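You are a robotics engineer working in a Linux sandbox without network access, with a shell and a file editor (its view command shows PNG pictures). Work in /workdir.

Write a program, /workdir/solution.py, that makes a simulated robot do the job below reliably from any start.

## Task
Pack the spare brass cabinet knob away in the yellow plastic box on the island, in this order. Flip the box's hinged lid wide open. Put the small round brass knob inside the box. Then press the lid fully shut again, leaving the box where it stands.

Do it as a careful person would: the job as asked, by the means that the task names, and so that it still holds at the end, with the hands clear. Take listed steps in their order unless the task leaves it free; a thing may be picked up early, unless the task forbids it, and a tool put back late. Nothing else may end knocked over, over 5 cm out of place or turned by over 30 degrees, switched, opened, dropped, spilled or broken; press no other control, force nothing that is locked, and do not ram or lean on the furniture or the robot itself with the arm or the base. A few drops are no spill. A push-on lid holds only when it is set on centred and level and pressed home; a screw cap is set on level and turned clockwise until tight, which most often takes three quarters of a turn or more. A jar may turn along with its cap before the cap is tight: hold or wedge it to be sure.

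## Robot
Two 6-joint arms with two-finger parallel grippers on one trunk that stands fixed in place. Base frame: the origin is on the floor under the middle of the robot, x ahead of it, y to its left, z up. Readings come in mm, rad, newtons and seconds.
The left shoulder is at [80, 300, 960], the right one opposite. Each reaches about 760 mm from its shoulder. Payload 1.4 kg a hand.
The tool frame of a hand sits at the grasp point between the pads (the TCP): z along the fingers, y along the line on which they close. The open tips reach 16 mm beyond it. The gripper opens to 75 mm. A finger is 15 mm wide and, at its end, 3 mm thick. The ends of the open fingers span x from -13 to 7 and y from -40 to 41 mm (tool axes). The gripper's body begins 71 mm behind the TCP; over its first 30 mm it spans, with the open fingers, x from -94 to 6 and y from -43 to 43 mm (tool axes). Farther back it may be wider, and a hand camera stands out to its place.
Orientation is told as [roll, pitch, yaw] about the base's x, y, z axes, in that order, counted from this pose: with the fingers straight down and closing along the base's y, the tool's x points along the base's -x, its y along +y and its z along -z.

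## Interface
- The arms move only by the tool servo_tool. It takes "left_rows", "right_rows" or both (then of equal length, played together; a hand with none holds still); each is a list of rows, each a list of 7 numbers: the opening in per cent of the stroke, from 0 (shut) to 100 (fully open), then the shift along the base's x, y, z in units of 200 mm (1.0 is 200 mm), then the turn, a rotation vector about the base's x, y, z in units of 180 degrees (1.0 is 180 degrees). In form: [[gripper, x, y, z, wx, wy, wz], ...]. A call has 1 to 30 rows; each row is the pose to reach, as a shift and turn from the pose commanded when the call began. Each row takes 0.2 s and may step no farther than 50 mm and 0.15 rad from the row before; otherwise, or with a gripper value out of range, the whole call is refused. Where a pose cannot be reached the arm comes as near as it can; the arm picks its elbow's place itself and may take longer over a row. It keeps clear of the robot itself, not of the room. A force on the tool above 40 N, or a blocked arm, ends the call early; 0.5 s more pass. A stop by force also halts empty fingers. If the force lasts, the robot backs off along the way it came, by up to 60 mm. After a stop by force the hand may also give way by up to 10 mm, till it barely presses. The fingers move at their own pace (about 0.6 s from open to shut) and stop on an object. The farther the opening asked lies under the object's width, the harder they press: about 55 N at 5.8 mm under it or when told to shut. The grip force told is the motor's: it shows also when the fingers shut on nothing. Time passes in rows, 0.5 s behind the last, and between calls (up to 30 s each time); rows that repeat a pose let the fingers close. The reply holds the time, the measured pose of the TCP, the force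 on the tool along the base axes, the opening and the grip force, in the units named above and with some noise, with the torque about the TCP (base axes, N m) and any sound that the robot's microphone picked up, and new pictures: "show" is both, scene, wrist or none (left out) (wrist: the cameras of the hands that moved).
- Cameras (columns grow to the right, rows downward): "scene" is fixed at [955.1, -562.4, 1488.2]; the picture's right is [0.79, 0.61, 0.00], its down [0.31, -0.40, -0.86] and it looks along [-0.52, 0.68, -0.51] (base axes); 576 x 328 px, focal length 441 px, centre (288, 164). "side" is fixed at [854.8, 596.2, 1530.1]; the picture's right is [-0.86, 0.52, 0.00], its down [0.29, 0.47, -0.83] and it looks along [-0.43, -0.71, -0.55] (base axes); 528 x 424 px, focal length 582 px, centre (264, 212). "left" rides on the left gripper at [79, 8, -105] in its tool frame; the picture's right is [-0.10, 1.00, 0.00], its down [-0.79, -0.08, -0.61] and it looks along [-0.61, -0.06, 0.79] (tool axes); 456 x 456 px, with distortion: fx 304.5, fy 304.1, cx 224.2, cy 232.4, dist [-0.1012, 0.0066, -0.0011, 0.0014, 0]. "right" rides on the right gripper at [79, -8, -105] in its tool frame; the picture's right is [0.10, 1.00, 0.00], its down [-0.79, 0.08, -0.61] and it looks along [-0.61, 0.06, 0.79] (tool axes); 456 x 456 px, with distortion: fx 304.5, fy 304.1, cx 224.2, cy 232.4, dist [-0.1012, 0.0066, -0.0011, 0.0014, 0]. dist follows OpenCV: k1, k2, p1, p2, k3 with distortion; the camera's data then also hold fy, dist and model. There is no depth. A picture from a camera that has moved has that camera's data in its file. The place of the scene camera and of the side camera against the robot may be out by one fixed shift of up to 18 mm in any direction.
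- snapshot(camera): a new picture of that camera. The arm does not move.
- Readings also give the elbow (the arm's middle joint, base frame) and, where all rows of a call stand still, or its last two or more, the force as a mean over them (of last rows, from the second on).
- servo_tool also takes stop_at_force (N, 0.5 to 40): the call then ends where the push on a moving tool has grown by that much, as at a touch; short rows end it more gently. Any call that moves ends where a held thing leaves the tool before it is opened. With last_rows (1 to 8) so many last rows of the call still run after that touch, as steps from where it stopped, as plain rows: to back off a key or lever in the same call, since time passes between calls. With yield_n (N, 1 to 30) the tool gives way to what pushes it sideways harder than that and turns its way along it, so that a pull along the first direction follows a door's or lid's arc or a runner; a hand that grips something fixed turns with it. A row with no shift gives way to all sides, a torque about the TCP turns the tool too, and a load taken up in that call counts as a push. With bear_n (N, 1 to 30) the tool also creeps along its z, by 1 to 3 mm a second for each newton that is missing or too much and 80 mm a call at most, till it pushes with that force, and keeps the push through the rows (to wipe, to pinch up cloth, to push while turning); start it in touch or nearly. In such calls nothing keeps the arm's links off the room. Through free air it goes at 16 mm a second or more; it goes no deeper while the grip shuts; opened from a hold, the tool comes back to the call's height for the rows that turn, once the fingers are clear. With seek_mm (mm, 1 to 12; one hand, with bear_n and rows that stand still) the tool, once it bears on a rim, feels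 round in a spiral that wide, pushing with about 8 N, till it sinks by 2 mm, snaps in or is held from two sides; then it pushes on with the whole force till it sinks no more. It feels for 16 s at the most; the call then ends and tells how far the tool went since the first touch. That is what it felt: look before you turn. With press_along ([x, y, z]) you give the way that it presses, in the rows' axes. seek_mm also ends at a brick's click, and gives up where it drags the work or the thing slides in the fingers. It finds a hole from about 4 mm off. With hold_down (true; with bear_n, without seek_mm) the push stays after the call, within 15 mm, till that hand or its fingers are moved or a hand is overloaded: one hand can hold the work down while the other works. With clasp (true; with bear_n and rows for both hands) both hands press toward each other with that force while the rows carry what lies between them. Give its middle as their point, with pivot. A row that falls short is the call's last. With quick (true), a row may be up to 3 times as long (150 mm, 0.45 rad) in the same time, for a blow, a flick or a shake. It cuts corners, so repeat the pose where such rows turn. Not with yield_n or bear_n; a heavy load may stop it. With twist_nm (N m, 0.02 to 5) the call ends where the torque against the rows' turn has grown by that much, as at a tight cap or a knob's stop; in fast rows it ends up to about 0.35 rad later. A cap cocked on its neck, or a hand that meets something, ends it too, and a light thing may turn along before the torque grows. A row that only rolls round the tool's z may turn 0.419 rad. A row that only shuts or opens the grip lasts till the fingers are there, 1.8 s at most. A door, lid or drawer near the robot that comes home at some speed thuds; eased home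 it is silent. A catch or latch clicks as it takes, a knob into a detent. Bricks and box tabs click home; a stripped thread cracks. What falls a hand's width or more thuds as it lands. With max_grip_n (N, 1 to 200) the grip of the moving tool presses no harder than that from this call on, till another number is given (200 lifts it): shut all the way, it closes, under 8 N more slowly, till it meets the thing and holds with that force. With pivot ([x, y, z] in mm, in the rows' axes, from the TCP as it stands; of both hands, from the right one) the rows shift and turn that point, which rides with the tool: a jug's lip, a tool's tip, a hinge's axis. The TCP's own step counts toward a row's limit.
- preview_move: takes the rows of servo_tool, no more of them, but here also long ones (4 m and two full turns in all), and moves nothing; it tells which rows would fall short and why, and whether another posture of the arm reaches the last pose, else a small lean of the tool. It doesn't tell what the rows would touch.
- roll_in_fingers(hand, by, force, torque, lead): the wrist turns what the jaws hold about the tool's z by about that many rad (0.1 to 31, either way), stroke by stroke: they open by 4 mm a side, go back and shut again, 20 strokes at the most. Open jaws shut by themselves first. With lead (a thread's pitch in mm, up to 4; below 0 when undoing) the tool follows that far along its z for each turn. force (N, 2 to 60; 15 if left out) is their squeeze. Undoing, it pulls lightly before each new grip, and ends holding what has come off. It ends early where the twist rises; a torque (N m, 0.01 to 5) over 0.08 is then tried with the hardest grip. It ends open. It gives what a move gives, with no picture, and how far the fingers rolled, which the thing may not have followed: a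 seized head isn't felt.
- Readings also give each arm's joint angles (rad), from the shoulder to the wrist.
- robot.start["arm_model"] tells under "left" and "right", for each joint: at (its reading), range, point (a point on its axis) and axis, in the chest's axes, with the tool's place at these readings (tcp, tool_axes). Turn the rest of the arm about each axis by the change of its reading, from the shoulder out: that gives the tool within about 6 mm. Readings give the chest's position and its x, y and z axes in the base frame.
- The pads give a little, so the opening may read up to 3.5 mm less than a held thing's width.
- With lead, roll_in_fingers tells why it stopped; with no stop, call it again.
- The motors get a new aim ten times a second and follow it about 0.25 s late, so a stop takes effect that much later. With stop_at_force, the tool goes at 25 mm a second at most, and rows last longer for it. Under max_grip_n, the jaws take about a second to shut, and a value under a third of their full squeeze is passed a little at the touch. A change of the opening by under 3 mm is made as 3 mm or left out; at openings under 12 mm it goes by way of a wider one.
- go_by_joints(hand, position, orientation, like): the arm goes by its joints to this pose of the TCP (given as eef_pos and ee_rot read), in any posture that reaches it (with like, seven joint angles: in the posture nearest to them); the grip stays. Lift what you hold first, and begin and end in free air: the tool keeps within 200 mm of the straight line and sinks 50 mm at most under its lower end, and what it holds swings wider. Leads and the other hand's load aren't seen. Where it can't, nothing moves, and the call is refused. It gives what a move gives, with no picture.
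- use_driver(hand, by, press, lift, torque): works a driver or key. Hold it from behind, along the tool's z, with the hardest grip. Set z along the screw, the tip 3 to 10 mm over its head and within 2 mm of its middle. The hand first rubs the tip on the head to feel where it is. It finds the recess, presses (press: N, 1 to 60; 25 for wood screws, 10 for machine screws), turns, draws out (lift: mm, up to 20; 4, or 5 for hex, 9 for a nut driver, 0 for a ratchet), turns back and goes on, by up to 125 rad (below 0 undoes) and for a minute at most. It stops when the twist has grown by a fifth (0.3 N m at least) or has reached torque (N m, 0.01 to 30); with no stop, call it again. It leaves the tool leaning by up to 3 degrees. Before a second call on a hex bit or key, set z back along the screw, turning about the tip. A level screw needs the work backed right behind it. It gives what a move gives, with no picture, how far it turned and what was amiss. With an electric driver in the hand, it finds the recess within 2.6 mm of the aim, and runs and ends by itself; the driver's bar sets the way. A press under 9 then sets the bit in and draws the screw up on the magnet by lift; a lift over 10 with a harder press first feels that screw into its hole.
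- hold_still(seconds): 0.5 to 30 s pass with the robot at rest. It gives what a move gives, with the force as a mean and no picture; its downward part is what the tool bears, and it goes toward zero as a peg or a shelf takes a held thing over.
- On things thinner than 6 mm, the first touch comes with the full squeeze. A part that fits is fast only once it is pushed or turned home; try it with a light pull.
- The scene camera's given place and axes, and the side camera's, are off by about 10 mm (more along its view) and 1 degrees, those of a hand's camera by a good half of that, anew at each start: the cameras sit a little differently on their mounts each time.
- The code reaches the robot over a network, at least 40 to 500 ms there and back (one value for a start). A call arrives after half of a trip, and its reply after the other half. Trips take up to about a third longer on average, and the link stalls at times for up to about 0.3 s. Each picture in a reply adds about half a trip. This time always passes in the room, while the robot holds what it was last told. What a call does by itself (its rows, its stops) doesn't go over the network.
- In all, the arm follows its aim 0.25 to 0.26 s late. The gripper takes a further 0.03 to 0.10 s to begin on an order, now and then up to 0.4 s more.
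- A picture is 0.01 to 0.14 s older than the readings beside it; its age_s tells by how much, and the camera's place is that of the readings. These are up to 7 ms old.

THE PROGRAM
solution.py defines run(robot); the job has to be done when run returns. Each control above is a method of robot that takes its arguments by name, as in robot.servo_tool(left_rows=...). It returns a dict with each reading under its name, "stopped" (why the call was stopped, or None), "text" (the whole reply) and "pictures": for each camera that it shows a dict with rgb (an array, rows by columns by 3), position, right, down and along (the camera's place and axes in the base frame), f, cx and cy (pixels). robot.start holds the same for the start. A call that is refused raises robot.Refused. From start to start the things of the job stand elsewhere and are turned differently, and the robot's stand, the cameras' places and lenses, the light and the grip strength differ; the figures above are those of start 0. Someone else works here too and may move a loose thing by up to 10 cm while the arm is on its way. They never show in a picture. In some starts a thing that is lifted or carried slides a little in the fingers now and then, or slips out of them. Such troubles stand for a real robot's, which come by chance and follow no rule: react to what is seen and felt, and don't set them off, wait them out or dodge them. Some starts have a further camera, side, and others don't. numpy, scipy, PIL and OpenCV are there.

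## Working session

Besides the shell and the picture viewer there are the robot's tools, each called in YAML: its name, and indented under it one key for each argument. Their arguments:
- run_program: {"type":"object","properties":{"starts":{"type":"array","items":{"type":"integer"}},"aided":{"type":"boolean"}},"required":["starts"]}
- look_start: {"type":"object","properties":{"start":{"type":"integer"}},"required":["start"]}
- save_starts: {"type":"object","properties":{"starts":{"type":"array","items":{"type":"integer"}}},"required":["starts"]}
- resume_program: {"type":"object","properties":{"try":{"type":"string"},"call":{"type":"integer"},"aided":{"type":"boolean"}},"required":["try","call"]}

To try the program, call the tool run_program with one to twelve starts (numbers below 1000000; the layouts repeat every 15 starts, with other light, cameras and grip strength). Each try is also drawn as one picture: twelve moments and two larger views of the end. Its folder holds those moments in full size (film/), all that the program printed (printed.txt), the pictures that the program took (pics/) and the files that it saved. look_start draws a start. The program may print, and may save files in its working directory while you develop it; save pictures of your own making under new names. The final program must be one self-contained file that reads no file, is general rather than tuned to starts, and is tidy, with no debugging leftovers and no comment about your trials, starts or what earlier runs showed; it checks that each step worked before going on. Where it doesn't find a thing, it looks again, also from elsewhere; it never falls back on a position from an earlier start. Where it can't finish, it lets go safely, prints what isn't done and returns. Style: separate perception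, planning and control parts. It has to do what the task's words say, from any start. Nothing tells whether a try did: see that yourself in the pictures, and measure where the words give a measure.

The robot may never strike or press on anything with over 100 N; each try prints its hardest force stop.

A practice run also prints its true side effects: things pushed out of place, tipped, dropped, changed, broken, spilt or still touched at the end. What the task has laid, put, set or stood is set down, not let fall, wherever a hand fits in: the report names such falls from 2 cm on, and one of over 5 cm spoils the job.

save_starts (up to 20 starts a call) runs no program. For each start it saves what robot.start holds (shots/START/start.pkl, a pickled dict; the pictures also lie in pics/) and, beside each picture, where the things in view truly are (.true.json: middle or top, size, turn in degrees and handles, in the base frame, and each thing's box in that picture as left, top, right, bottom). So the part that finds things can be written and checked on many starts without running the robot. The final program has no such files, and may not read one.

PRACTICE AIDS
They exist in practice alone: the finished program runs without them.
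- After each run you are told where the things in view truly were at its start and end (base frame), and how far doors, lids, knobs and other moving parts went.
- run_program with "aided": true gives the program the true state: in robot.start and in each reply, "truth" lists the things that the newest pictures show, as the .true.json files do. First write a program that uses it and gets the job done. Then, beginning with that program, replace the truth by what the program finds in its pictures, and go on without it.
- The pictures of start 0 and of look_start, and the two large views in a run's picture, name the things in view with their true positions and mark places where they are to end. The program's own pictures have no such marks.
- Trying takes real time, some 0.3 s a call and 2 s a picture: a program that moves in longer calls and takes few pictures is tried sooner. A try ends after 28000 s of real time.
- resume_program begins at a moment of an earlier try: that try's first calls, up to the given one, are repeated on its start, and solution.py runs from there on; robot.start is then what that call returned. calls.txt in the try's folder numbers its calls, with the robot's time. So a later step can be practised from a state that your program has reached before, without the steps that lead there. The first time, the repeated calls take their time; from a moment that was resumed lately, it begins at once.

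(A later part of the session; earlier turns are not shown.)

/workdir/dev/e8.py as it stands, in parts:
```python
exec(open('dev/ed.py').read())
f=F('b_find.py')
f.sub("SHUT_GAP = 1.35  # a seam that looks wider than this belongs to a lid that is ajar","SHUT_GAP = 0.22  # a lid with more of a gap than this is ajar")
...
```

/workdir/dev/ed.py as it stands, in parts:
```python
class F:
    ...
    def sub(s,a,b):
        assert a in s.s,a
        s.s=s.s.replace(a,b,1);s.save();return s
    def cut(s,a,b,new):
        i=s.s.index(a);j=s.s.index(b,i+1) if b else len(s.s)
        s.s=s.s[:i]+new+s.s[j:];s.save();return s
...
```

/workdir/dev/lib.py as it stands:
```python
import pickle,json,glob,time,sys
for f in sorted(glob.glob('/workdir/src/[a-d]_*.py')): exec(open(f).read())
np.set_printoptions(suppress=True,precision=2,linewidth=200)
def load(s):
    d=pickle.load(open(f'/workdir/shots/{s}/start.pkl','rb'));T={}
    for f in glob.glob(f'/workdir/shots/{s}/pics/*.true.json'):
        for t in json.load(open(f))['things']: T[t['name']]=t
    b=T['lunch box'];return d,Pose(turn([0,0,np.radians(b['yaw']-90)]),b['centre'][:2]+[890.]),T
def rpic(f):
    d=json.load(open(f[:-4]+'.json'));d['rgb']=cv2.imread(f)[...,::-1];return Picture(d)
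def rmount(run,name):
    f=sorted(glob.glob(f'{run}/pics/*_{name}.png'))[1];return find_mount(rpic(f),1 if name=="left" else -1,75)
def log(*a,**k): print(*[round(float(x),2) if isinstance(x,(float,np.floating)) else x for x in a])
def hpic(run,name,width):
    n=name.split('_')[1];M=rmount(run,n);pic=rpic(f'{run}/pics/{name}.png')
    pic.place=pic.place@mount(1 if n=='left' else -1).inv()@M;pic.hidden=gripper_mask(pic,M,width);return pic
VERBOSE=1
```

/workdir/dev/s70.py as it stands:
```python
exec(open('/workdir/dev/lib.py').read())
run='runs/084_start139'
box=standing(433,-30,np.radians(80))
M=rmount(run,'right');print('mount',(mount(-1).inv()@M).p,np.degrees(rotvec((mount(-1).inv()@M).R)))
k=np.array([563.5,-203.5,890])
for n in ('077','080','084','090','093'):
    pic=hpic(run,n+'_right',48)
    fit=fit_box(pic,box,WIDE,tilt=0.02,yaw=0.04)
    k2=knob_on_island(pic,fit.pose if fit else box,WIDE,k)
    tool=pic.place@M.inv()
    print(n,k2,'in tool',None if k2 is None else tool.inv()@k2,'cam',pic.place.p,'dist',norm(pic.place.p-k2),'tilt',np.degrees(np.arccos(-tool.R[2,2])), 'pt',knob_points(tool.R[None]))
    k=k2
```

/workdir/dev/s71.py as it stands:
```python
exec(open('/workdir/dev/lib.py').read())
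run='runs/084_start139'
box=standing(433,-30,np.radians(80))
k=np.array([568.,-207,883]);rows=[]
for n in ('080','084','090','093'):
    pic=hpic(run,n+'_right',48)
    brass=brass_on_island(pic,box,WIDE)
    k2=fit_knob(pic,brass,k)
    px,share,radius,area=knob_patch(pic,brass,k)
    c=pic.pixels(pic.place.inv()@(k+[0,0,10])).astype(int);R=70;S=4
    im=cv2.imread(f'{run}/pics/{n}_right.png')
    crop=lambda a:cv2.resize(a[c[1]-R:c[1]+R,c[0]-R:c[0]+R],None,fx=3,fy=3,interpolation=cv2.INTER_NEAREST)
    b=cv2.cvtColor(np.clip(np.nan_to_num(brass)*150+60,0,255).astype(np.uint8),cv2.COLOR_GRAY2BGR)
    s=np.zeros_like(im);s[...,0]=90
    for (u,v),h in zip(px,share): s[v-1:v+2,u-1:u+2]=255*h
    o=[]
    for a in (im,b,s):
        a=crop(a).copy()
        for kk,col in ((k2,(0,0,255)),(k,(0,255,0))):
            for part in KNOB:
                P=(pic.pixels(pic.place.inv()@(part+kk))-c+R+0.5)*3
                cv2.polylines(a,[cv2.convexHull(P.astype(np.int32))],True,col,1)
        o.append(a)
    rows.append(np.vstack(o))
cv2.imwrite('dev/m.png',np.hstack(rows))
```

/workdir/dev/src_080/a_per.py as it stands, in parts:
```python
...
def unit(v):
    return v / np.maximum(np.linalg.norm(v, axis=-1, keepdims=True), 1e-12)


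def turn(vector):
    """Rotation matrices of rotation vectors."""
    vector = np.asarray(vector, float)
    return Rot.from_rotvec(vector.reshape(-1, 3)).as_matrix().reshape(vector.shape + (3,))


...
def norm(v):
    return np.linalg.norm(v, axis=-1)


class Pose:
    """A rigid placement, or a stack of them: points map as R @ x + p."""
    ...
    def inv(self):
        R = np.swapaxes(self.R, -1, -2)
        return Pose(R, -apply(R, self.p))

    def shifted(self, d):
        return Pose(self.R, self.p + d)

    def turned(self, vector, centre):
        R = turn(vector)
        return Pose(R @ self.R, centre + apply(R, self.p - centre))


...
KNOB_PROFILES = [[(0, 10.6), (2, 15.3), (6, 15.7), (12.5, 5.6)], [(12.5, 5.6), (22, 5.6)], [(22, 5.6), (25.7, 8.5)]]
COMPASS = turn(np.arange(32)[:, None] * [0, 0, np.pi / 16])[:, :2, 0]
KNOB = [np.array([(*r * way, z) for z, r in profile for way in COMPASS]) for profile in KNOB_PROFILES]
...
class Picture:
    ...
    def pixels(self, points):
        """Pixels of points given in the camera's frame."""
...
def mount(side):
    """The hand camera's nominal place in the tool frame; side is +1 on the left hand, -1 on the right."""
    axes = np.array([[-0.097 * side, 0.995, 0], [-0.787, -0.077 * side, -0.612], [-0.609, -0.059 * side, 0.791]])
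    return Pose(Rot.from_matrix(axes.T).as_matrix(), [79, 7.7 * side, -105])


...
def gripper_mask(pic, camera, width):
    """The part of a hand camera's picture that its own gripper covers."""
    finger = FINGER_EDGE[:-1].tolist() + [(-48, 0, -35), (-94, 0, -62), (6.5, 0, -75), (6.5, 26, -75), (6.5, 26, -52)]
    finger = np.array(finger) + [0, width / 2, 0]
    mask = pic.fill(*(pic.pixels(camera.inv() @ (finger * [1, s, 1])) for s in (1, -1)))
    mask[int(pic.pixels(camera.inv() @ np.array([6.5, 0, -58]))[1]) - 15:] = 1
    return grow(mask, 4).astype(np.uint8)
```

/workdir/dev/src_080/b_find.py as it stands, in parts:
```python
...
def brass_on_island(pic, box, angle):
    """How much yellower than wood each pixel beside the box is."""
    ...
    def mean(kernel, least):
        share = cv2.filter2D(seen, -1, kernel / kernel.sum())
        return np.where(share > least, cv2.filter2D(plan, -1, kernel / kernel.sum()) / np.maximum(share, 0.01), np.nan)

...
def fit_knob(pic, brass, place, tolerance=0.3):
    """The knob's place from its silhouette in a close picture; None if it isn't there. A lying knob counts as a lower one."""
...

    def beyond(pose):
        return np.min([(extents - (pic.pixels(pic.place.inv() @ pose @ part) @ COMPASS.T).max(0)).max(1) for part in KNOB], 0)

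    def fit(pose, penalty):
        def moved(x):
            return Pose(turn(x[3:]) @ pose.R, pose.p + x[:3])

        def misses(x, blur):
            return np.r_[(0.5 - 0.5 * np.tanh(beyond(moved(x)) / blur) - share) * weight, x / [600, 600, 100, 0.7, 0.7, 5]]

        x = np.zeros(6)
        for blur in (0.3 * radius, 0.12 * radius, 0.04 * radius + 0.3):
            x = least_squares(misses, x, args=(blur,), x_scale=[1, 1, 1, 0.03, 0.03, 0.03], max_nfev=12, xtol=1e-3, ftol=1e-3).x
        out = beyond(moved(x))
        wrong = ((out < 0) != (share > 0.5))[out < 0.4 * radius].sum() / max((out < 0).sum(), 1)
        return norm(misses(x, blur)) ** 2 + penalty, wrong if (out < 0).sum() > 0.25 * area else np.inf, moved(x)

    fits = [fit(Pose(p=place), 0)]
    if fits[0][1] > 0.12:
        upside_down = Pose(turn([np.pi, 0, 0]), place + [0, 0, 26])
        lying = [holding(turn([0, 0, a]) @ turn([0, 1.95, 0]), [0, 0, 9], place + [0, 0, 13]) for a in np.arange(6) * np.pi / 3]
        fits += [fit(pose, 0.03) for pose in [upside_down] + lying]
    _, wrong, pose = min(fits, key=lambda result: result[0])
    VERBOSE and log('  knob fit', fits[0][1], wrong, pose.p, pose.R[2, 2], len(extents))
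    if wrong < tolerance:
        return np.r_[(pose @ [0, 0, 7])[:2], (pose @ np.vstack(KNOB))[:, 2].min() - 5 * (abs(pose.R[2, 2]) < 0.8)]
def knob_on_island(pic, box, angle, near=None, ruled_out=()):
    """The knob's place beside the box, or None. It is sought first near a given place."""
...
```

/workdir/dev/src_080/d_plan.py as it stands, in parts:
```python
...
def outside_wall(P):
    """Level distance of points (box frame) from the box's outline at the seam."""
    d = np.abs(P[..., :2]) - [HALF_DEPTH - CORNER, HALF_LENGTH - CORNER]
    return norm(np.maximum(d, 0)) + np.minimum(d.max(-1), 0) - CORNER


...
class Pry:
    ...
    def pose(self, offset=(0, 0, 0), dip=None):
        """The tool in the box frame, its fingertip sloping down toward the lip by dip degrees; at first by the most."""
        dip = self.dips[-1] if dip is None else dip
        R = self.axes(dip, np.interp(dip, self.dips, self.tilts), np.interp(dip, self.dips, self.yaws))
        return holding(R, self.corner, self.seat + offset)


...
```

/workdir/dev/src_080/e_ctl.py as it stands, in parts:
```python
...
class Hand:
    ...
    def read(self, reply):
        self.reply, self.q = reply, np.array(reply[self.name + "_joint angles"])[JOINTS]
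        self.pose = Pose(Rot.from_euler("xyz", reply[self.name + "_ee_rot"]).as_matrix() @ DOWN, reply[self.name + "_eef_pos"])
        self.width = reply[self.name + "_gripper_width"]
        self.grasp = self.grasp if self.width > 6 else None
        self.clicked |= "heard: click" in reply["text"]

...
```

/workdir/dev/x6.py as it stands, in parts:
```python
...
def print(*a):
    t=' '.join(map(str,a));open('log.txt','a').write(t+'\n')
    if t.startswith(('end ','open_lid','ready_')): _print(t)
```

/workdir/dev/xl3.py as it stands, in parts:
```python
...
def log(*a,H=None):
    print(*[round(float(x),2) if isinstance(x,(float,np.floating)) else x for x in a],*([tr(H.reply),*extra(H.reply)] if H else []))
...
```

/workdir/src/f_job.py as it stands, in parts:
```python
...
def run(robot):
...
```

View /workdir/dev/m.png

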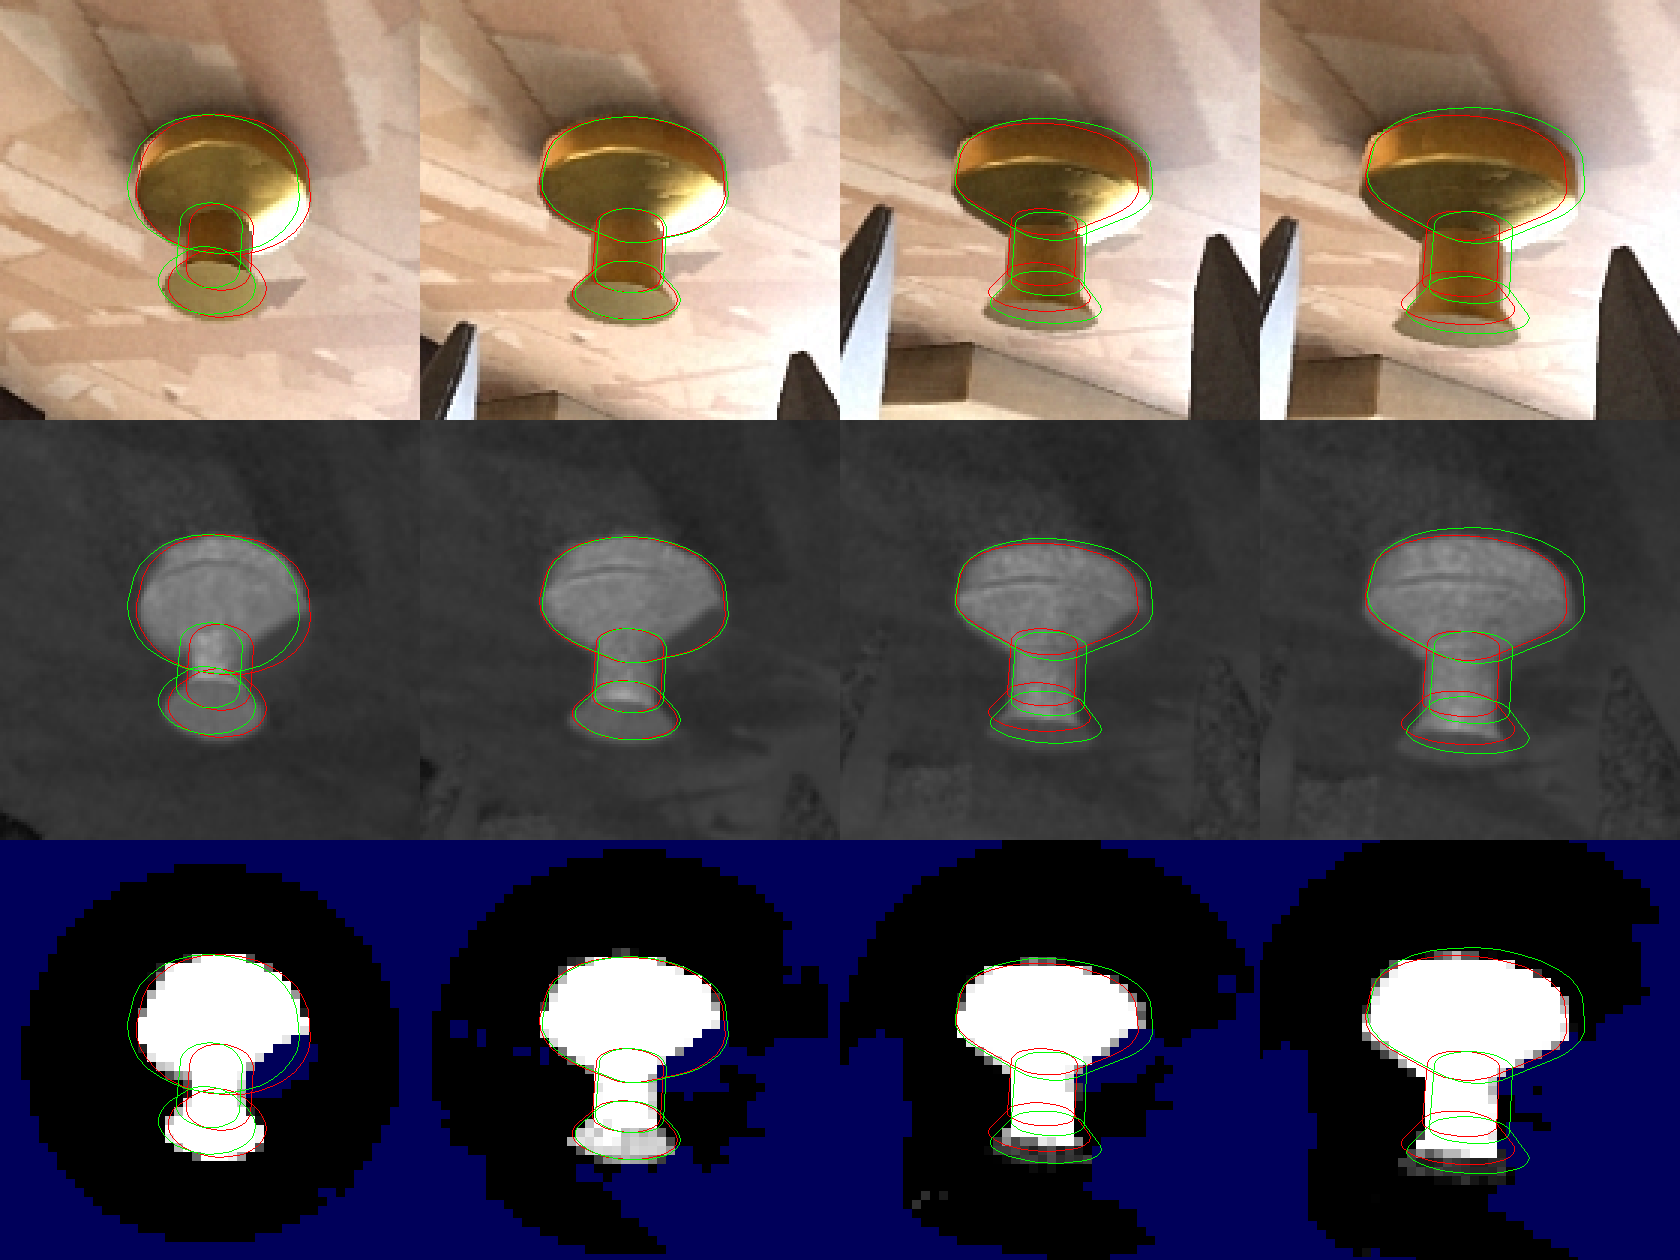

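```bash
cd /workdir; cat > dev/s72.py <<'EOF'
import glob,re,numpy as np
for f in sorted(glob.glob('runs/0[78]*/log.txt')):
    L=open(f).read().split('\n');seq=[]
    for i,l in enumerate(L):
        if l.startswith('  at knob'):
            seq.append(np.array(re.search(r'\[(.*?)\]',l)[1].split(),float))
        elif l.startswith('  grip') and seq:
            nxt=' '.join(x for x in L[i+1:i+6])
            out='MISS' if 'missed' in ' '.join(L[i+1:i+3]) else 'slip' if 'left the tool' in nxt.split('  down')[0] else 'ok'
            low=[s for s in seq if s[2]<10];hi=[s-[0,0,18] for s in seq if s[2]>=10]
            j=max([np.linalg.norm(s) for s in low] or [0]);h=max([np.linalg.norm(s) for s in hi] or [0])
            if out!='ok' or j>4 or h>6: print(f[5:-8],out,l.split()[1],'hi',[s.round(0).tolist() for s in hi],'low',[s.round(0).tolist() for s in low])
            else: print('.',end='')
            seq=[]
        elif not l.startswith('  '): seq=[]
EOF
python3 dev/s72.py | cut -c1-200
```

```text
070_start10 ok 29.9 hi [[-9.0, -7.0, 23.0], [-2.0, -1.0, 4.0], [-5.0, -10.0, -5.0]] low [[-2.0, -2.0, 8.0], [-2.0, -2.0, 8.0]]
.070_start3 ok 16.4 hi [[-6.0, 7.0, 6.0], [-3.0, -1.0, -2.0]] low [[-1.0, 3.0, 10.0], [7.0, -2.0, 2.0], [-0.0, 2.0, -1.0]]
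070_start5 ok 16.1 hi [[-4.0, -2.0, 3.0]] low [[-5.0, -2.0, -0.0], [1.0, -0.0, -0.0]]
070_start9 MISS 0.0 hi [[-2.0, -2.0, 3.0]] low [[-2.0, -2.0, 2.0]]
..071_start30 ok 28.1 hi [[-2.0, -1.0, 0.0]] low [[-8.0, 4.0, 5.0], [5.0, -3.0, 5.0], [1.0, -2.0, -1.0]]
071_start34 MISS 0.0 hi [[-2.0, -1.0, 1.0]] low [[-8.0, -10.0, 7.0], [1.0, -1.0, -1.0]]
..071_start37 MISS 0.0 hi [[-1.0, 1.0, 1.0]] low [[-8.0, 4.0, 7.0], [0.0, -0.0, -1.0]]
071_start43 ok 16.3 hi [[-4.0, -7.0, 5.0], [2.0, 2.0, -4.0]] low [[2.0, 3.0, 2.0], [1.0, 6.0, -6.0], [-5.0, -3.0, 2.0]]
071_start45 ok 16.6 hi [[-6.0, -1.0, 4.0], [2.0, 0.0, 0.0]] low [[1.0, 0.0, -3.0], [3.0, 3.0, 9.0], [-0.0, -4.0, -1.0]]
071_start45 ok 16.4 hi [[-1.0, 2.0, 1.0]] low [[-6.0, 4.0, 3.0], [1.0, 0.0, -2.0]]
071_start55 ok 15.8 hi [[-3.0, 3.0, 3.0]] low [[-8.0, 8.0, 4.0], [2.0, -0.0, 0.0]]
071_start56 ok 15.9 hi [[-5.0, -6.0, 7.0], [-2.0, -3.0, 2.0]] low [[0.0, -1.0, -4.0], [-1.0, 1.0, -1.0]]
..072_start37 ok 16.3 hi [[-7.0, 5.0, 5.0], [-1.0, -1.0, 2.0]] low [[2.0, 3.0, -5.0], [-2.0, -2.0, -0.0]]
.072_start60 ok 16.1 hi [[-2.0, 1.0, 4.0]] low [[3.0, 1.0, -2.0], [-7.0, -3.0, -6.0], [2.0, -0.0, 1.0]]
072_start60 ok 16.1 hi [[2.0, 1.0, 2.0]] low [[-5.0, 1.0, -5.0], [-1.0, -1.0, -2.0]]
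..072_start63 ok 16.2 hi [[-4.0, 5.0, 9.0], [-1.0, -0.0, 4.0]] low [[2.0, -2.0, -4.0], [-1.0, 1.0, -2.0]]
072_start64 ok 15.8 hi [[-2.0, -0.0, 2.0]] low [[-7.0, -7.0, 6.0], [-1.0, -2.0, 2.0]]
072_start65 slip 16.3 hi [[-4.0, -0.0, 1.0]] low [[-3.0, 0.0, 0.0], [1.0, -1.0, -0.0]]
072_start66 ok 15.5 hi [[-1.0, -0.0, 0.0]] low [[-1.0, -9.0, 3.0], [-0.0, -1.0, 0.0]]
.072_start67 ok 27.8 hi [[-7.0, 10.0, 6.0], [1.0, 0.0, -0.0]] low [[1.0, -2.0, -1.0]]
...073_start70 ok 16.5 hi [[-2.0, 4.0, 2.0]] low [[-7.0, 6.0, 2.0], [1.0, -1.0, 2.0]]
073_start71 ok 16.2 hi [[-6.0, -10.0, 10.0], [2.0, -1.0, -2.0]] low [[2.0, 1.0, -2.0]]
.073_start73 ok 16.0 hi [[-5.0, -5.0, -1.0], [2.0, 0.0, 0.0]] low [[-0.0, 1.0, -5.0], [1.0, 1.0, 1.0]]
..074_start76 ok 29.9 hi [[1.0, 2.0, -0.0]] low [[-2.0, 1.0, 2.0], [-2.0, -4.0, -5.0], [-1.0, 2.0, -0.0]]
.074_start77 MISS 26.6 hi [[-0.0, -0.0, -1.0]] low [[-1.0, -2.0, 0.0]]
074_start77 MISS 7.8 hi [[1.0, -2.0, -1.0]] low [[-1.0, -1.0, 1.0]]
.074_start78 ok 16.1 hi [[-8.0, 8.0, 4.0], [1.0, -2.0, -0.0]] low [[0.0, 0.0, -4.0], [0.0, 2.0, 0.0]]
074_start80 ok 16.2 hi [[-5.0, -1.0, 2.0]] low [[-6.0, -2.0, 2.0], [-0.0, 0.0, 0.0]]
074_start80 ok 8.9 hi [[-6.0, 0.0, 2.0], [-2.0, -1.0, -0.0]] low [[-1.0, 0.0, -0.0]]
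.074_start81 ok 15.8 hi [[-6.0, -1.0, 0.0]] low [[4.0, 2.0, 7.0], [3.0, 3.0, 7.0], [5.0, 0.0, 6.0]]
074_start82 slip 16.2 hi [[1.0, -2.0, 2.0]] low [[0.0, -1.0, 1.0]]
.074_start82 ok 15.8 hi [[-8.0, 6.0, 5.0], [0.0, -0.0, 2.0]] low [[2.0, 0.0, -2.0]]
074_start83 ok 16.2 hi [[-2.0, -2.0, 1.0]] low [[-2.0, -4.0, 1.0], [1.0, 1.0, -1.0]]
074_start83 ok 16.2 hi [[-3.0, -1.0, 1.0]] low [[-2.0, -3.0, -1.0], [1.0, -2.0, 1.0]]
.076_start101 ok 16.2 hi [[-1.0, -2.0, 4.0]] low [[-1.0, -5.0, 0.0], [-1.0, -3.0, -2.0], [4.0, 1.0, 4.0]]
..076_start104 ok 16.0 hi [[-0.0, 2.0, -2.0]] low [[4.0, 1.0, 3.0], [3.0, -3.0, 4.0], [0.0, 2.0, 2.0]]
076_start109 ok 16.1 hi [[-3.0, 2.0, -0.0]] low [[-7.0, -4.0, -0.0], [-0.0, 0.0, 1.0]]
076_start66 ok 16.6 hi [[-4.0, 7.0, -5.0], [-1.0, 1.0, 0.0]] low [[-1.0, -4.0, 3.0], [1.0, -4.0, 0.0], [-0.0, -1.0, -2.0]]
.077_start100 slip 16.3 hi [[-1.0, 3.0, 1.0]] low [[-1.0, 3.0, 1.0]]
077_start100 ok 16.2 hi [[2.0, 2.0, 1.0]] low [[-2.0, 5.0, -1.0], [-0.0, -3.0, -1.0]]
.....077_start118 ok 16.0 hi [[-3.0, -4.0, 2.0]] low [[5.0, 2.0, -2.0], [-3.0, -2.0, -4.0], [-1.0, -0.0, -3.0]]
077_start119 slip 16.0 hi [[5.0, 2.0, 1.0]] low [[2.0, 4.0, 3.0], [0.0, 3.0, -1.0], [1.0, 2.0, -1.0]]
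077_start119 ok 16.0 hi [[5.0, 2.0, 3.0]] low [[2.0, 7.0, 0.0], [1.0, 0.0, 0.0]]
077_start120 MISS 0.0 hi [[-2.0, 1.0, -1.0]] low [[1.0, 4.0, 2.0], [4.0, 0.0, 1.0], [-4.0, 0.0, -4.0]]
077_start121 slip 16.2 hi [[-3.0, 1.0, -2.0]] low [[-2.0, 1.0, 2.0]]
..077_start123 slip 16.5 hi [[-4.0, 3.0, 1.0]] low [[0.0, -1.0, -2.0]]
...078_start124 ok 15.6 hi [[-4.0, -2.0, 1.0]] low [[-6.0, -6.0, 3.0], [2.0, 1.0, -1.0]]
.078_start126 slip 16.2 hi [[1.0, 3.0, 1.0]] low [[1.0, -0.0, 1.0]]
..078_start127 ok 15.7 hi [[-5.0, 4.0, 3.0], [1.0, 1.0, -0.0]] low [[1.0, 2.0, -0.0]]
.078_start129 ok 15.9 hi [[2.0, -4.0, 6.0], [1.0, 2.0, 1.0]] low [[-2.0, 1.0, 1.0]]
078_start90 ok 16.4 hi [[1.0, 1.0, 4.0]] low [[-5.0, -1.0, -6.0], [1.0, 2.0, -0.0]]
.079_start100 slip 16.3 hi [[2.0, 5.0, 2.0]] low [[-2.0, 1.0, 1.0]]
079_start100 ok 15.8 hi [[-1.0, 2.0, 0.0]] low [[-3.0, 5.0, 2.0], [2.0, -0.0, 0.0]]
..079_start129 ok 16.1 hi [[2.0, -5.0, 9.0], [0.0, 2.0, 4.0]] low [[0.0, 2.0, -6.0], [1.0, 2.0, -0.0]]
079_start52 slip 16.3 hi [[0.0, -1.0, -1.0]] low [[0.0, -1.0, 1.0]]
.079_start52 ok 16.3 hi [[-6.0, 6.0, 1.0], [1.0, 1.0, -3.0]] low [[2.0, 1.0, -1.0]]
.079_start94 slip 16.2 hi [[-4.0, -4.0, 10.0], [1.0, 1.0, 0.0]] low [[-0.0, 3.0, -3.0], [2.0, 2.0, 2.0]]
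079_start96 slip 15.9 hi [[0.0, 2.0, 1.0]] low [[0.0, 2.0, 2.0]]
..081_start52 slip 16.3 hi [[2.0, -3.0, -1.0]] low [[-1.0, -2.0, -1.0]]
....084_start131 ok 16.2 hi [[-4.0, -4.0, 1.0], [0.0, 2.0, 1.0]] low [[1.0, 4.0, -0.0], [-1.0, -2.0, -1.0]]
.084_start133 ok 16.3 hi [[4.0, 2.0, 8.0], [-3.0, 0.0, 1.0]] low [[2.0, -1.0, -1.0]]
....084_start136 slip 16.2 hi [[-1.0, -1.0, 0.0]] low [[-0.0, 0.0, 1.0]]
084_start136 MISS 26.2 hi [[2.0, -2.0, -2.0]] low [[2.0, 2.0, 0.0]]
084_start136 slip 11.1 hi [[-1.0, -2.0, -0.0]] low [[-0.0, -1.0, 1.0]]
084_start136 slip 28.9 hi [[-2.0, -2.0, 2.0]] low [[-1.0, -2.0, -0.0]]
084_start136 MISS 7.0 hi [[0.0, -2.0, -1.0]] low [[-1.0, -2.0, -0.0]]
.084_start136 slip 8.9 hi [[-0.0, 1.0, -1.0]] low [[1.0, 2.0, -0.0]]
084_start136 slip 27.3 hi [[-2.0, -2.0, 1.0]] low [[-0.0, -0.0, -2.0]]
084_start136 ok 30.0 hi [[-3.0, 3.0, 1.0]] low [[-2.0, 4.0, 2.0], [0.0, 2.0, 0.0]]
..084_start139 MISS 0.0 hi [[-3.0, -1.0, 2.0]] low [[-8.0, -8.0, 3.0], [2.0, 0.0, -0.0]]
084_start94 slip 16.0 hi [[-2.0, 0.0, -2.0]] low [[-2.0, 0.0, 1.0]]
084_start94 slip 10.9 hi [[1.0, 4.0, -3.0]] low [[-2.0, 2.0, -2.0], [1.0, -1.0, 0.0]]
084_start94 ok 11.2 hi [[-5.0, -2.0, -1.0]] low [[-0.0, -0.0, -5.0], [-2.0, 1.0, 1.0]]
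```

```bash
cd /workdir; grep -l "knobs.pkl" dev/*.py; ls -la dev/knobs.pkl dev/inbox.pkl; cat dev/s32.py | head -40; nproc; ls runs | wc -l; sed -n 105,116p src/a_per.py
```

```text
dev/s46.py
dev/s47.py
-rw-r--r-- 1 agent agent 119848246 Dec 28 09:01 dev/inbox.pkl
-rw-r--r-- 1 agent agent     68523 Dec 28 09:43 dev/knobs.pkl
exec(open('/workdir/dev/lib.py').read())
VERBOSE=0
import os,re
from multiprocessing import Pool
def one(run):
    s=int(run.split('start')[1]);d,b0,T=load(s%15);out=[]
    M={n:rmount(run,n) for n in ('left','right')}
    ts=[float(l.split()[1]) for l in open(run+'/calls.txt') if 'snapshot' in l]
    fs=[f for f in sorted(glob.glob(run+'/pics/*.png')) if not f.split('/')[-1].startswith('000')]
    if len(ts)!=len(fs): return []
    ev=[];k=None
    for l in open(run+'/trace.txt'):
        m=re.search(r'\|box (\S+),(\S+),\S+ (\S+)d',l);kk=re.search(r'knob (\S+),(\S+),(\S+) t(\d+)',l);lid=re.search(r'lid (\S+)',l)
        if kk: k=np.array(kk.groups(),float)
        if m and lid: ev.append((float(l.split()[0]),np.array(m.groups(),float),k,float(lid[1])))
    for t,f in list(zip(ts,fs))[:75]:
        n=f[:-4].split('_')[-1]
        e=[e for e in ev if e[0]<=t+0.05]
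        if n not in M or not e or e[-1][3]<100 or e[-1][2] is None or e[-1][2][2]>915: continue
        _,m,k,_=e[-1];b=b0.turned([0,0,np.radians(m[2])],b0.p).shifted([m[0],m[1],0])
        pic=rpic(f);pic.place=pic.place@mount(1 if n=='left' else -1).inv()@M[n]
        eye=pic.place.p-b.p
        if norm(eye)>420 or unit(eye)[2]<0.5: continue
        best=None
        for w in (75,48,35):
            P,D=finger_edges(w);px=pic.pixels(M[n].inv()@P);g=np.hypot(*np.gradient(pic.light))
            v=np.nanmean(pic.sample(g,px))
            if best is None or v>best[0]: best=v,w
        pic.hidden=gripper_mask(pic,M[n],best[1])
        fit=fit_box(pic,b,WIDE)
        if not fit or fit.support<0.6: continue
        kb=b.inv()@k[:3];ins=outside_wall(kb)<0
        out.append((f[5:],dict(rgb=pic.rgb,place=(pic.place.R,pic.place.p),hidden=pic.hidden),(fit.pose.R,fit.pose.p),kb if ins else None,k[3]))
    return out
runs=sorted(glob.glob('runs/07[123]*'))
with Pool(2) as p: R=sum(p.map(one,runs),[])
pickle.dump(R,open('dev/inbox.pkl','wb'));print(len(R),sum(r[3] is not None for r in R))
2
299
def lid_pose(angle):
    R = turn([0, -angle, 0])
    return Pose(R, HINGE - R @ HINGE)


# The knob stands on its head. Its head, neck and foot are each convex, with outlines given as (height, radius).
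KNOB_PROFILES = [[(0, 10.6), (2, 15.3), (6, 15.7), (12.5, 5.6)], [(12.5, 5.6), (22, 5.6)], [(22, 5.6), (25.7, 8.5)]]
COMPASS = turn(np.arange(32)[:, None] * [0, 0, np.pi / 16])[:, :2, 0]
KNOB = [np.array([(*r * way, z) for z, r in profile for way in COMPASS]) for profile in KNOB_PROFILES]

# Tool frame: the outline of a finger as (x, distance from its pad, z).
FINGER_EDGE = np.array([(6.5, 21.9, -45), (6.5, 9, -14.3), (6.5, 3, 16), (6.5, 1.1, 16), (-6.2, 0.1, 16), (-48, 1.9, -35)])
```

```bash
cd /workdir; cat > dev/s73.py <<'EOF'
exec(open('/workdir/dev/lib.py').read())
VERBOSE=0
def log(*a,**k): pass
import os,re
from multiprocessing import Pool
def one(run):
  try:
    s=int(run.split('start')[1]);d,b0,T=load(s%15);out=[]
    M={n:rmount(run,n) for n in ('left','right')}
    ts=[float(l.split()[1]) for l in open(run+'/calls.txt') if 'snapshot' in l]
    fs=[f for f in sorted(glob.glob(run+'/pics/*.png')) if not f.split('/')[-1].startswith('000')]
    if len(ts)!=len(fs): return []
    ev=[];k=np.r_[T['brass cabinet knob']['centre'],0]
    for l in open(run+'/trace.txt'):
        m=re.search(r'\|box (\S+),(\S+),\S+ (\S+)d',l);kk=re.search(r'knob (\S+),(\S+),(\S+) t(\d+)',l);lid=re.search(r'lid (\S+)',l)
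        if kk: k=np.array(kk.groups(),float)
        if m and lid: ev.append((float(l.split()[0]),np.array(m.groups(),float),k,float(lid[1])))
    for t,f in list(zip(ts,fs))[:70]:
        n=f[:-4].split('_')[-1]
        e=[e for e in ev if e[0]<=t+0.05]
        if n not in M or not e or e[-1][2][2]>915: continue
        _,m,k,lid=e[-1];b=b0.turned([0,0,np.radians(m[2])],b0.p).shifted([m[0],m[1],0])
        J=json.load(open(f[:-4]+'.json'));X=np.array([J['right'],J['down'],J['along']])@(k[:3]-J['position'])
        if not(90<X[2]<240 and abs(X[0])<0.3*X[2] and -0.6<X[1]/X[2]<0.15) or outside_wall(b.inv()@k[:3])<10: continue
        pic=rpic(f);pic.place=pic.place@mount(1 if n=='left' else -1).inv()@M[n]
        pic.hidden=gripper_mask(pic,M[n],48);a=np.radians(lid)
        found=knob_on_island(pic,b,a,k[:3]*[1,1,0]+[0,0,886])
        if found is None: continue
        out.append(dict(f=f,t=t,n=n,place=(pic.place.R,pic.place.p),M=(M[n].R,M[n].p),box=(b.R,b.p),a=a,k=k,old=found))
    return out
  except Exception as e: return []
runs=sorted(glob.glob('runs/07[1-9]*')+glob.glob('runs/084*'))
with Pool(2) as p: R=sum(p.map(one,runs),[])
pickle.dump(R,open('dev/closein.pkl','wb'));print(len(R))
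EOF
time OMP_NUM_THREADS=1 python3 dev/s73.py
```

```text
560
real	4m5.341s
user	6m34.154s
sys	0m43.448s
```

```bash
cd /workdir; python3 - <<'EOF'
exec(open('dev/ed.py').read())
f=F('a_per.py')
f.sub('''KNOB = [np.array([(*r * way, z) for z, r in profile for way in COMPASS]) for profile in KNOB_PROFILES]
''','''KNOB = [np.array([(*r * way, z) for z, r in profile for way in COMPASS]) for profile in KNOB_PROFILES]
KNOB_END = KNOB[-1][-len(COMPASS):]  # the flat end of the foot, which looks pale when seen at a slant
''')
f=F('b_find.py')
f.cut('''    def beyond(pose):''','''    fits = [fit(Pose(p=place), 0)]''','''    def beyond(pose):
        """How far each pixel lies outside the knob's outline, and outside that of its flat end."""
        *parts, end = ((extents - (pic.pixels(pic.place.inv() @ pose @ part) @ COMPASS.T).max(0)).max(1) for part in KNOB + [KNOB_END])
        return np.array([np.min(parts, 0), end])

    def fit(pose, penalty):
        def moved(x):
            return Pose(turn(x[3:6]) @ pose.R, pose.p + x[:3])

        def misses(x, blur):
            drawn = [1, -x[6]] @ (0.5 - 0.5 * np.tanh(beyond(moved(x)) / blur))
            return np.r_[(drawn - share) * weight, x / [600, 600, 100, 0.7, 0.7, 5, 20]]

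        x = np.zeros(7)  # shift, turn, and the paleness of the flat end
        for blur in (0.3 * radius, 0.12 * radius, 0.04 * radius + 0.3):
            x = least_squares(misses, x, args=(blur,), x_scale=[1, 1, 1] + [0.03] * 3 + [0.2], max_nfev=12, xtol=1e-3, ftol=1e-3).x
        out, off_end = beyond(moved(x))
        wrong = ((out < 0) != (share > 0.5))[(out < 0.4 * radius) & (off_end > 0)].sum() / max((out < 0).sum(), 1)
        return norm(misses(x, blur)) ** 2 + penalty, wrong if (out < 0).sum() > 0.25 * area else np.inf, moved(x)

''')
EOF
cat > dev/s74.py <<'EOF'
exec(open('/workdir/dev/lib.py').read())
VERBOSE=0
def log(*a,**k): pass
from multiprocessing import Pool
R=pickle.load(open('dev/closein.pkl','rb'))
def one(r):
    pic=rpic(r['f']);pic.place=Pose(*r['place']);M=Pose(*r['M']);pic.hidden=gripper_mask(pic,M,48)
    t=time.process_time();f=fit_knob(pic,brass_on_island(pic,Pose(*r['box']),r['a']),r['old']+[2,-2,1])
    return f,time.process_time()-t
if len(sys.argv)>1:
    with Pool(2) as p: N=p.map(one,R)
    pickle.dump(N,open('dev/closein_new.pkl','wb'))
N=pickle.load(open('dev/closein_new.pkl','rb'))
print('none',sum(n[0] is None for n in N),'time',np.mean([n[1] for n in N]))
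J=[]
for a,b,na,nb in zip(R,R[1:],N,N[1:]):
    if a['f'].split('/')[1]==b['f'].split('/')[1] and a['n']==b['n'] and b['t']-a['t']<12 and norm(a['k']-b['k'])<1 and na[0] is not None and nb[0] is not None and norm(a['place'][1]-b['place'][1])<75 and a['k'][3]<20:
        ray=unit(b['old']-b['place'][1]);el=np.degrees(np.arcsin(-ray[2]))
        J.append((el,(b['old']-a['old'])@ray,(nb[0]-na[0])@ray,(nb[0]-b['old'])@ray,norm(a['place'][1]-b['place'][1])))
        if abs(J[-1][2])>7: print(b['f'][5:],np.round(J[-1],1))
J=np.array(J)
for lo,hi in ((0,15),(15,22),(22,28),(28,34),(34,42),(42,55),(55,90)):
    m=(J[:,0]>=lo)&(J[:,0]<hi)&(J[:,4]>12)
    if m.any(): print(lo,hi,m.sum(),'old %.1f +- %.1f'%(J[m,1].mean(),J[m,1].std()),'new %.1f +- %.1f'%(J[m,2].mean(),J[m,2].std()),'new-old %.1f +- %.1f'%(J[m,3].mean(),J[m,3].std()))
EOF
time OMP_NUM_THREADS=1 python3 dev/s74.py 1
```

```text
none 0 time 0.24217339479464275
074_start83/pics/174_right.png [34.5  8.4 10.   0.2 21.6]
078_start124/pics/098_right.png [26.9  8.2  7.6 -0.4 20. ]
079_start94/pics/194_right.png [31.3 -7.3 -8.5  0.7 66.2]
084_start131/pics/080_right.png [19.6  7.9  7.5 -1.2 43.6]
084_start139/pics/090_right.png [27.   8.7  9.   0.7 21.9]
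0 15 30 old -1.7 +- 2.4 new 1.0 +- 2.1 new-old -0.4 +- 1.6
15 22 40 old 2.6 +- 2.9 new 1.4 +- 2.0 new-old -3.3 +- 2.0
22 28 27 old 3.0 +- 3.4 new 1.4 +- 2.7 new-old -3.1 +- 2.0
28 34 31 old 0.9 +- 2.7 new 1.0 +- 2.4 new-old -0.7 +- 1.2
34 42 51 old 0.5 +- 2.1 new 0.4 +- 2.1 new-old -0.8 +- 1.1
42 55 75 old -0.4 +- 1.7 new -0.2 +- 1.7 new-old -0.6 +- 0.5
55 90 7 old 1.2 +- 1.8 new 1.3 +- 2.0 new-old -1.1 +- 0.7
real	1m33.890s
user	2m25.277s
sys	0m3.619s
```

```bash
cd /workdir; python3 dev/s70.py; sed -i 's/        x = np.zeros(7)  # shift/        x = np.eye(7)[6] \/ 2  # shift/' src/b_find.py; python3 dev/s70.py; sed -i 's/^    k2=fit_knob(pic,brass,k)/    k2=fit_knob(pic,brass,k);print(k2)/' dev/s71.py; sed -i 's/log(.  knob fit., fits\[0\]\[1\], wrong, pose.p, pose.R\[2, 2\], len(extents))/log("  knob fit", fits[0][:2], wrong, pose.p, pose.R[2], len(extents))/' src/b_find.py; python3 dev/s71.py
```

```text
mount [ 3.   -1.89  0.2 ] [-0.  -0.   0.1]
  knob fit 0.05 0.05 [ 564.55 -206.28  884.27] 1.0 2395
077 [ 564.74 -206.33  883.98] in tool [ 4.85 -7.6  94.91] cam [ 442.3  -318.18 1016.98] dist 212.58398702507543 tilt 32.07807658946026 pt [[10.04 -5.87 28.88]]
  knob fit 0.06 0.06 [ 565.09 -207.49  885.29] 1.0 1526
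080 [ 565.28 -207.49  885.  ] in tool [43.76 -3.5  73.7 ] cam [ 483.2  -310.04 1009.79] dist 181.18569063050657 tilt 34.71125938642887 pt [[12.85 -0.18 28.63]]
  knob fit 0.05 0.05 [ 568.05 -207.56  883.51] 1.0 1559
084 [ 568.14 -207.6   883.36] in tool [22.35 -1.55 46.33] cam [ 485.02 -312.54  972.77] dist 160.98005890504555 tilt 35.016387498001926 pt [[12.97  0.01 28.56]]
  knob fit 0.04 0.04 [ 572.05 -203.05  880.95] 1.0 1683
090 [ 572.04 -203.05  880.94] in tool [ 7.78 -0.22 32.86] cam [ 487.71 -312.35  951.06] dist 154.83931228874414 tilt 34.96631647554354 pt [[12.95  0.02 28.57]]
  knob fit 0.03 0.03 [ 573.29 -202.47  880.54] 1.0 1767
093 [ 573.23 -202.44  880.44] in tool [15.36  1.17 24.11] cam [ 496.43 -303.84  947.16] dist 143.63615027139775 tilt 35.24119784272895 pt [[13.06  0.08 28.5 ]]
mount [ 3.   -1.89  0.2 ] [-0.  -0.   0.1]
  knob fit 0.05 0.05 [ 564.64 -206.22  884.18] 1.0 2395
077 [ 564.83 -206.26  883.89] in tool [ 4.8  -7.61 95.04] cam [ 442.3  -318.18 1016.98] dist 212.72383035768175 tilt 32.07807658946026 pt [[10.04 -5.87 28.88]]
  knob fit 0.06 0.06 [ 565.1  -207.48  885.28] 1.0 1526
080 [ 565.29 -207.48  884.99] in tool [43.75 -3.5  73.72] cam [ 483.2  -310.04 1009.79] dist 181.2016360651901 tilt 34.71125938642887 pt [[12.85 -0.18 28.63]]
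  knob fit 0.05 0.05 [ 568.07 -207.56  883.5 ] 1.0 1558
084 [ 568.16 -207.59  883.36] in tool [22.34 -1.56 46.34] cam [ 485.02 -312.54  972.77] dist 160.99483328261766 tilt 35.016387498001926 pt [[12.97  0.01 28.56]]
  knob fit 0.04 0.04 [ 571.97 -203.13  881.01] 1.0 1683
090 [ 571.96 -203.14  881.  ] in tool [ 7.84 -0.22 32.74] cam [ 487.71 -312.35  951.06] dist 154.7090901291891 tilt 34.96631647554354 pt [[12.95  0.02 28.57]]
  knob fit 0.03 0.03 [ 573.25 -202.53  880.58] 1.0 1750
093 [ 573.19 -202.5   880.48] in tool [15.4   1.17 24.03] cam [ 496.43 -303.84  947.16] dist 143.55043817782982 tilt 35.24119784272895 pt [[13.06  0.08 28.5 ]]
  knob fit (np.float64(0.023158125367301163), np.float64(0.05776173285198556)) 0.06 [ 565.13 -207.4   885.21] [-0.03  0.    1.  ] 1349
[ 565.34 -207.41  884.9 ]
  knob fit (np.float64(0.019432514285570347), np.float64(0.05226480836236934)) 0.05 [ 568.43 -207.08  883.11] [-0.01  0.01  1.  ] 1238
[ 568.52 -207.13  882.95]
  knob fit (np.float64(0.021728404169505278), np.float64(0.040293040293040296)) 0.04 [ 573.08 -201.88  880.11] [0. 0. 1.] 1350
[ 573.06 -201.89  880.06]
  knob fit (np.float64(0.01896442630865567), np.float64(0.02416918429003021)) 0.02 [ 573.17 -202.61  880.67] [ 0.01 -0.01  1.  ] 1493
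[ 573.11 -202.57  880.57]
```

```bash
cd /workdir; sed -n '/== open_lid/,$p' runs/084_start136/log.txt | grep -v "^box\|REALIGN\|plan_\|gaps" | cut -c1-130 | head -70; grep -o "^[0-9.]* . \|knob [0-9,-]* t[0-9]*" runs/084_start136/trace.txt | grep -B1 knob | grep -v "^--" | paste - - | tr '\n' ';'; python3 - <<'EOF'
import pickle,numpy as np
R=pickle.load(open('/workdir/dev/closein.pkl','rb'))
print([ (r['f'][5:17]+r['f'][-14:-4],int(r['k'][3])) for r in R if r['k'][3]>20])
EOF
```

```text
== open_lid 120.8
  closer [ 573.9 -273.4  890. ] [ 573.9 -273.4  890. ] True
pack right 3.05
  at knob [-1.3 -1.3 18.1]  |box -11,-6,1 0d lid 105.0
  at knob [-0.5  0.4  1.4]  |box -11,-6,1 0d lid 105.0
  grip 16.2  |box -11,-6,1 0d lid 105.0
pack_knob: stopped in row 7 (right hand): the held thing left the tool; the commanded pose is now the measured one
  failed  |box -11,-6,1 0d lid 105.0
  peaks [(0.3, array([ 564., -282.,  890.])), (0.06, array([ 358., -502.,  890.]))]
  closer [ 558.5 -285.3  890. ] [ 558.5 -285.3  890. ] True
pack right 3.09
  at knob [ 2.2 -2.  15.6]  |box -11,-6,1 0d lid 105.0
  at knob [2.  1.7 0.4]  |box -11,-6,1 0d lid 105.0
  grip 26.2  |box -11,-6,1 0d lid 105.0
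  regrip 7.8  |box -11,-6,1 0d lid 105.0
pack_knob: the fingers missed the knob
  failed  |box -11,-6,1 0d lid 105.0
  peaks [(0.31, array([ 562., -280.,  890.])), (0.08, array([ 730., -374.,  890.]))]
  closer [ 554.1 -282.   890. ] [ 554.1 -282.   890. ] True
pack right 3.1
  at knob [-1.1 -1.5 17.6]  |box -11,-6,1 0d lid 105.0
  at knob [-0.3 -1.4  1.2]  |box -11,-6,1 0d lid 105.0
  grip 11.1  |box -11,-6,1 0d lid 105.0
pack_knob: stopped in row 3 (right hand): the held thing left the tool; the commanded pose is now the measured one
  failed  |box -11,-6,1 0d lid 105.0
  peaks [(0.35, array([ 546., -244.,  890.])), (0.06, array([ 354., -498.,  890.]))]
  closer [ 531.7 -246.1  890. ] [ 531.7 -246.1  890. ] True
pack right 3.12
  at knob [-2.5 -1.5 20.2]  |box -11,-6,1 0d lid 105.0
  at knob [-1.  -1.7 -0. ]  |box -11,-6,1 0d lid 105.0
  grip 28.9  |box -11,-6,1 0d lid 105.0
  regrip 10.8  |box -11,-6,1 0d lid 105.0
pack_knob: stopped in row 4 (right hand): the held thing left the tool; the commanded pose is now the measured one
  failed  |box -11,-6,1 0d lid 105.0
  peaks [(0.43, array([ 532., -198.,  890.])), (0.08, array([ 730., -376.,  890.]))]
  closer [ 523.5 -196.4  890. ] [ 523.5 -196.4  890. ] True
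  tipped  |box -11,-6,1 0d lid -0.0 heard: click
pack_knob: the knob can't be taken while the lid is open
  failed  |box -11,-6,1 0d lid -0.0
  closer [ 522.3 -199.6  890. ] [ 522.3 -199.6  890. ] True
relay -inf 1.89 right
  at knob [ 0.3 -1.9 17.2]  |box -11,-6,1 0d lid -0.0
  at knob [-0.8 -1.8 -0.5]  |box -11,-6,1 0d lid -0.0
  grip 7.0  |box -11,-6,1 0d lid -0.0
pack_knob: the fingers missed the knob
  failed  |box -11,-6,1 0d lid -0.0
  peaks [(0.37, array([ 524., -168.,  890.])), (0.07, array([ 350., -446.,  890.]))]
  closer [ 541.6 -198.6  890. ] [ 541.6 -198.6  890. ] True
relay -inf 1.88 right
  at knob [-1.2 -2.  16.7]  |box -11,-6,1 0d lid -0.0
  at knob [-1.8 -1.3 -1. ]  |box -11,-6,1 0d lid -0.0
  grip 25.4  |box -11,-6,1 0d lid -0.0
  regrip 25.1  |box -11,-6,1 0d lid -0.0
place 2.19
  down 25.1  |box -11,-6,1 0d lid -0.0
lid 0.0 0.0  |box -11,-6,1 0d lid -0.0
unlatch right -1 66.0 10.0 44.0
pinned [-0.1  0.1 -3.4]  |box -14,-8,1 1d lid -0.0
  gap 0.0  |box -14,-8,1 1d lid -0.0
  gap 0.0  |box -14,-8,1 1d lid -0.0
  miss [-0.3  2.   0.2] 9.0 7.0  |box -14,-8,1 1d lid -0.0
  miss [-0.3  1.1  0. ] 9.0 7.0  |box -14,-8,1 1d lid -0.0
  gap 0.05  |box -14,-8,1 1d lid 2.5
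pried 2 0.05 0.05  |box -14,-8,1 1d lid 2.5
lid 0.0 0.05  |box -15,-8,1 1d lid 2.6
  lifted  |box -13,-7,1 2d lid 9.6
  swung  |box -11,-6,1 2d lid 105.0
lid 105.0 0.0  |box -11,-6,1 2d lid 105.0
  closer [398.9 -66.1 890. ] [398.9 -66.1 890. ] True
pack left 3.09
2.3 l 	knob 563,-275,903 t0;155.9 r 	knob 565,-275,903 t0;158.8 r 	knob 569,-278,903 t109;204.9 r 	knob 570,-275,903 t107;208.3 r 	knob 575,-275,903 t105;210.3 r 	knob 576,-274,903 t109;252.1 r 	knob 583,-274,904 t103;253.6 r 	knob 629,-218,903 t109;256.3 r 	knob 560,-244,903 t109;297.4 r 	knob 561,-245,903 t108;301.0 r 	knob 567,-247,904 t103;302.6 r 	knob 610,-195,903 t109;305.4 r 	knob 545,-200,903 t109;443.1 r 	knob 558,-200,905 t97;444.6 r 	knob 560,-204,903 t109;510.1 r 	knob 557,-199,906 t89;513.2 r 	knob 557,-197,906 t93;515.3 r 	knob 554,-198,959 t93;519.1 r 	knob 421,-73,959 t93;521.0 r 	knob 421,-73,930 t93;522.3 r 	knob 422,-72,929 t93;523.6 r 	knob 420,-72,930 t93;524.9 r 	knob 423,-71,934 t94;526.4 r 	knob 421,-72,905 t93;528.1 r 	knob 422,-76,903 t109;670.7 l 	knob 428,-82,904 t102;672.5 l 	knob 421,-85,903 t109;675.1 l 	knob 462,-108,903 t109;679.4 l 	knob 463,-132,903 t109;720.6 r 	knob 462,-131,904 t107;723.8 r 	knob 443,-122,903 t180;779.7 l 	knob 445,-124,961 t180;788.4 l 	knob 473,129,957 t177;791.1 l 	knob 474,123,930 t178;792.4 l 	knob 477,122,933 t178;793.9 l 	knob 476,123,907 t179;822.1 l 	knob 477,124,907 t180;[('074_start76//112_right', 109), ('074_start76//114_right', 109), ('074_start76//120_right', 109), ('074_start76//123_right', 109), ('074_start76//128_right', 109), ('074_start76//133_right', 109), ('074_start77//179_right', 109), ('074_start77//182_right', 109), ('074_start77//184_right', 109), ('074_start77//203_right', 109), ('074_start77//205_right', 109), ('074_start77//208_right',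 109), ('074_start77//225_right', 109), ('074_start77//228_right', 109), ('074_start77//230_right', 109), ('074_start77//232_right', 109), ('074_start80//119_right', 109), ('074_start80//121_right', 109), ('074_start80//123_right', 109), ('074_start80//127_right', 109), ('074_start80//129_right', 109), ('084_start136/106_right', 109), ('084_start136/109_right', 109), ('084_start136/112_right', 109), ('084_start136/130_right', 109), ('084_start136/132_right', 109), ('084_start136/134_right', 109), ('084_start136/136_right', 109), ('084_start136/155_right', 109), ('084_start136/158_right', 109), ('084_start136/162_right', 109), ('084_start136/164_right', 109), ('084_start136/201_right', 109), ('084_start136/203_right', 109), ('084_start136/206_right', 109), ('084_start136/208_right', 109), ('084_start136/225_right', 109), ('084_start136/227_right', 109), ('084_start136/229_right', 109), ('084_start94//121_right', 109), ('084_start94//124_right', 109), ('084_start94//126_right', 109), ('084_start94//128_right', 109), ('084_start94//134_right', 109), ('084_start94//154_right', 109), ('084_start94//156_right', 109), ('084_start94//160_right', 109), ('084_start94//166_right', 109), ('084_start94//169_right', 109)]
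```

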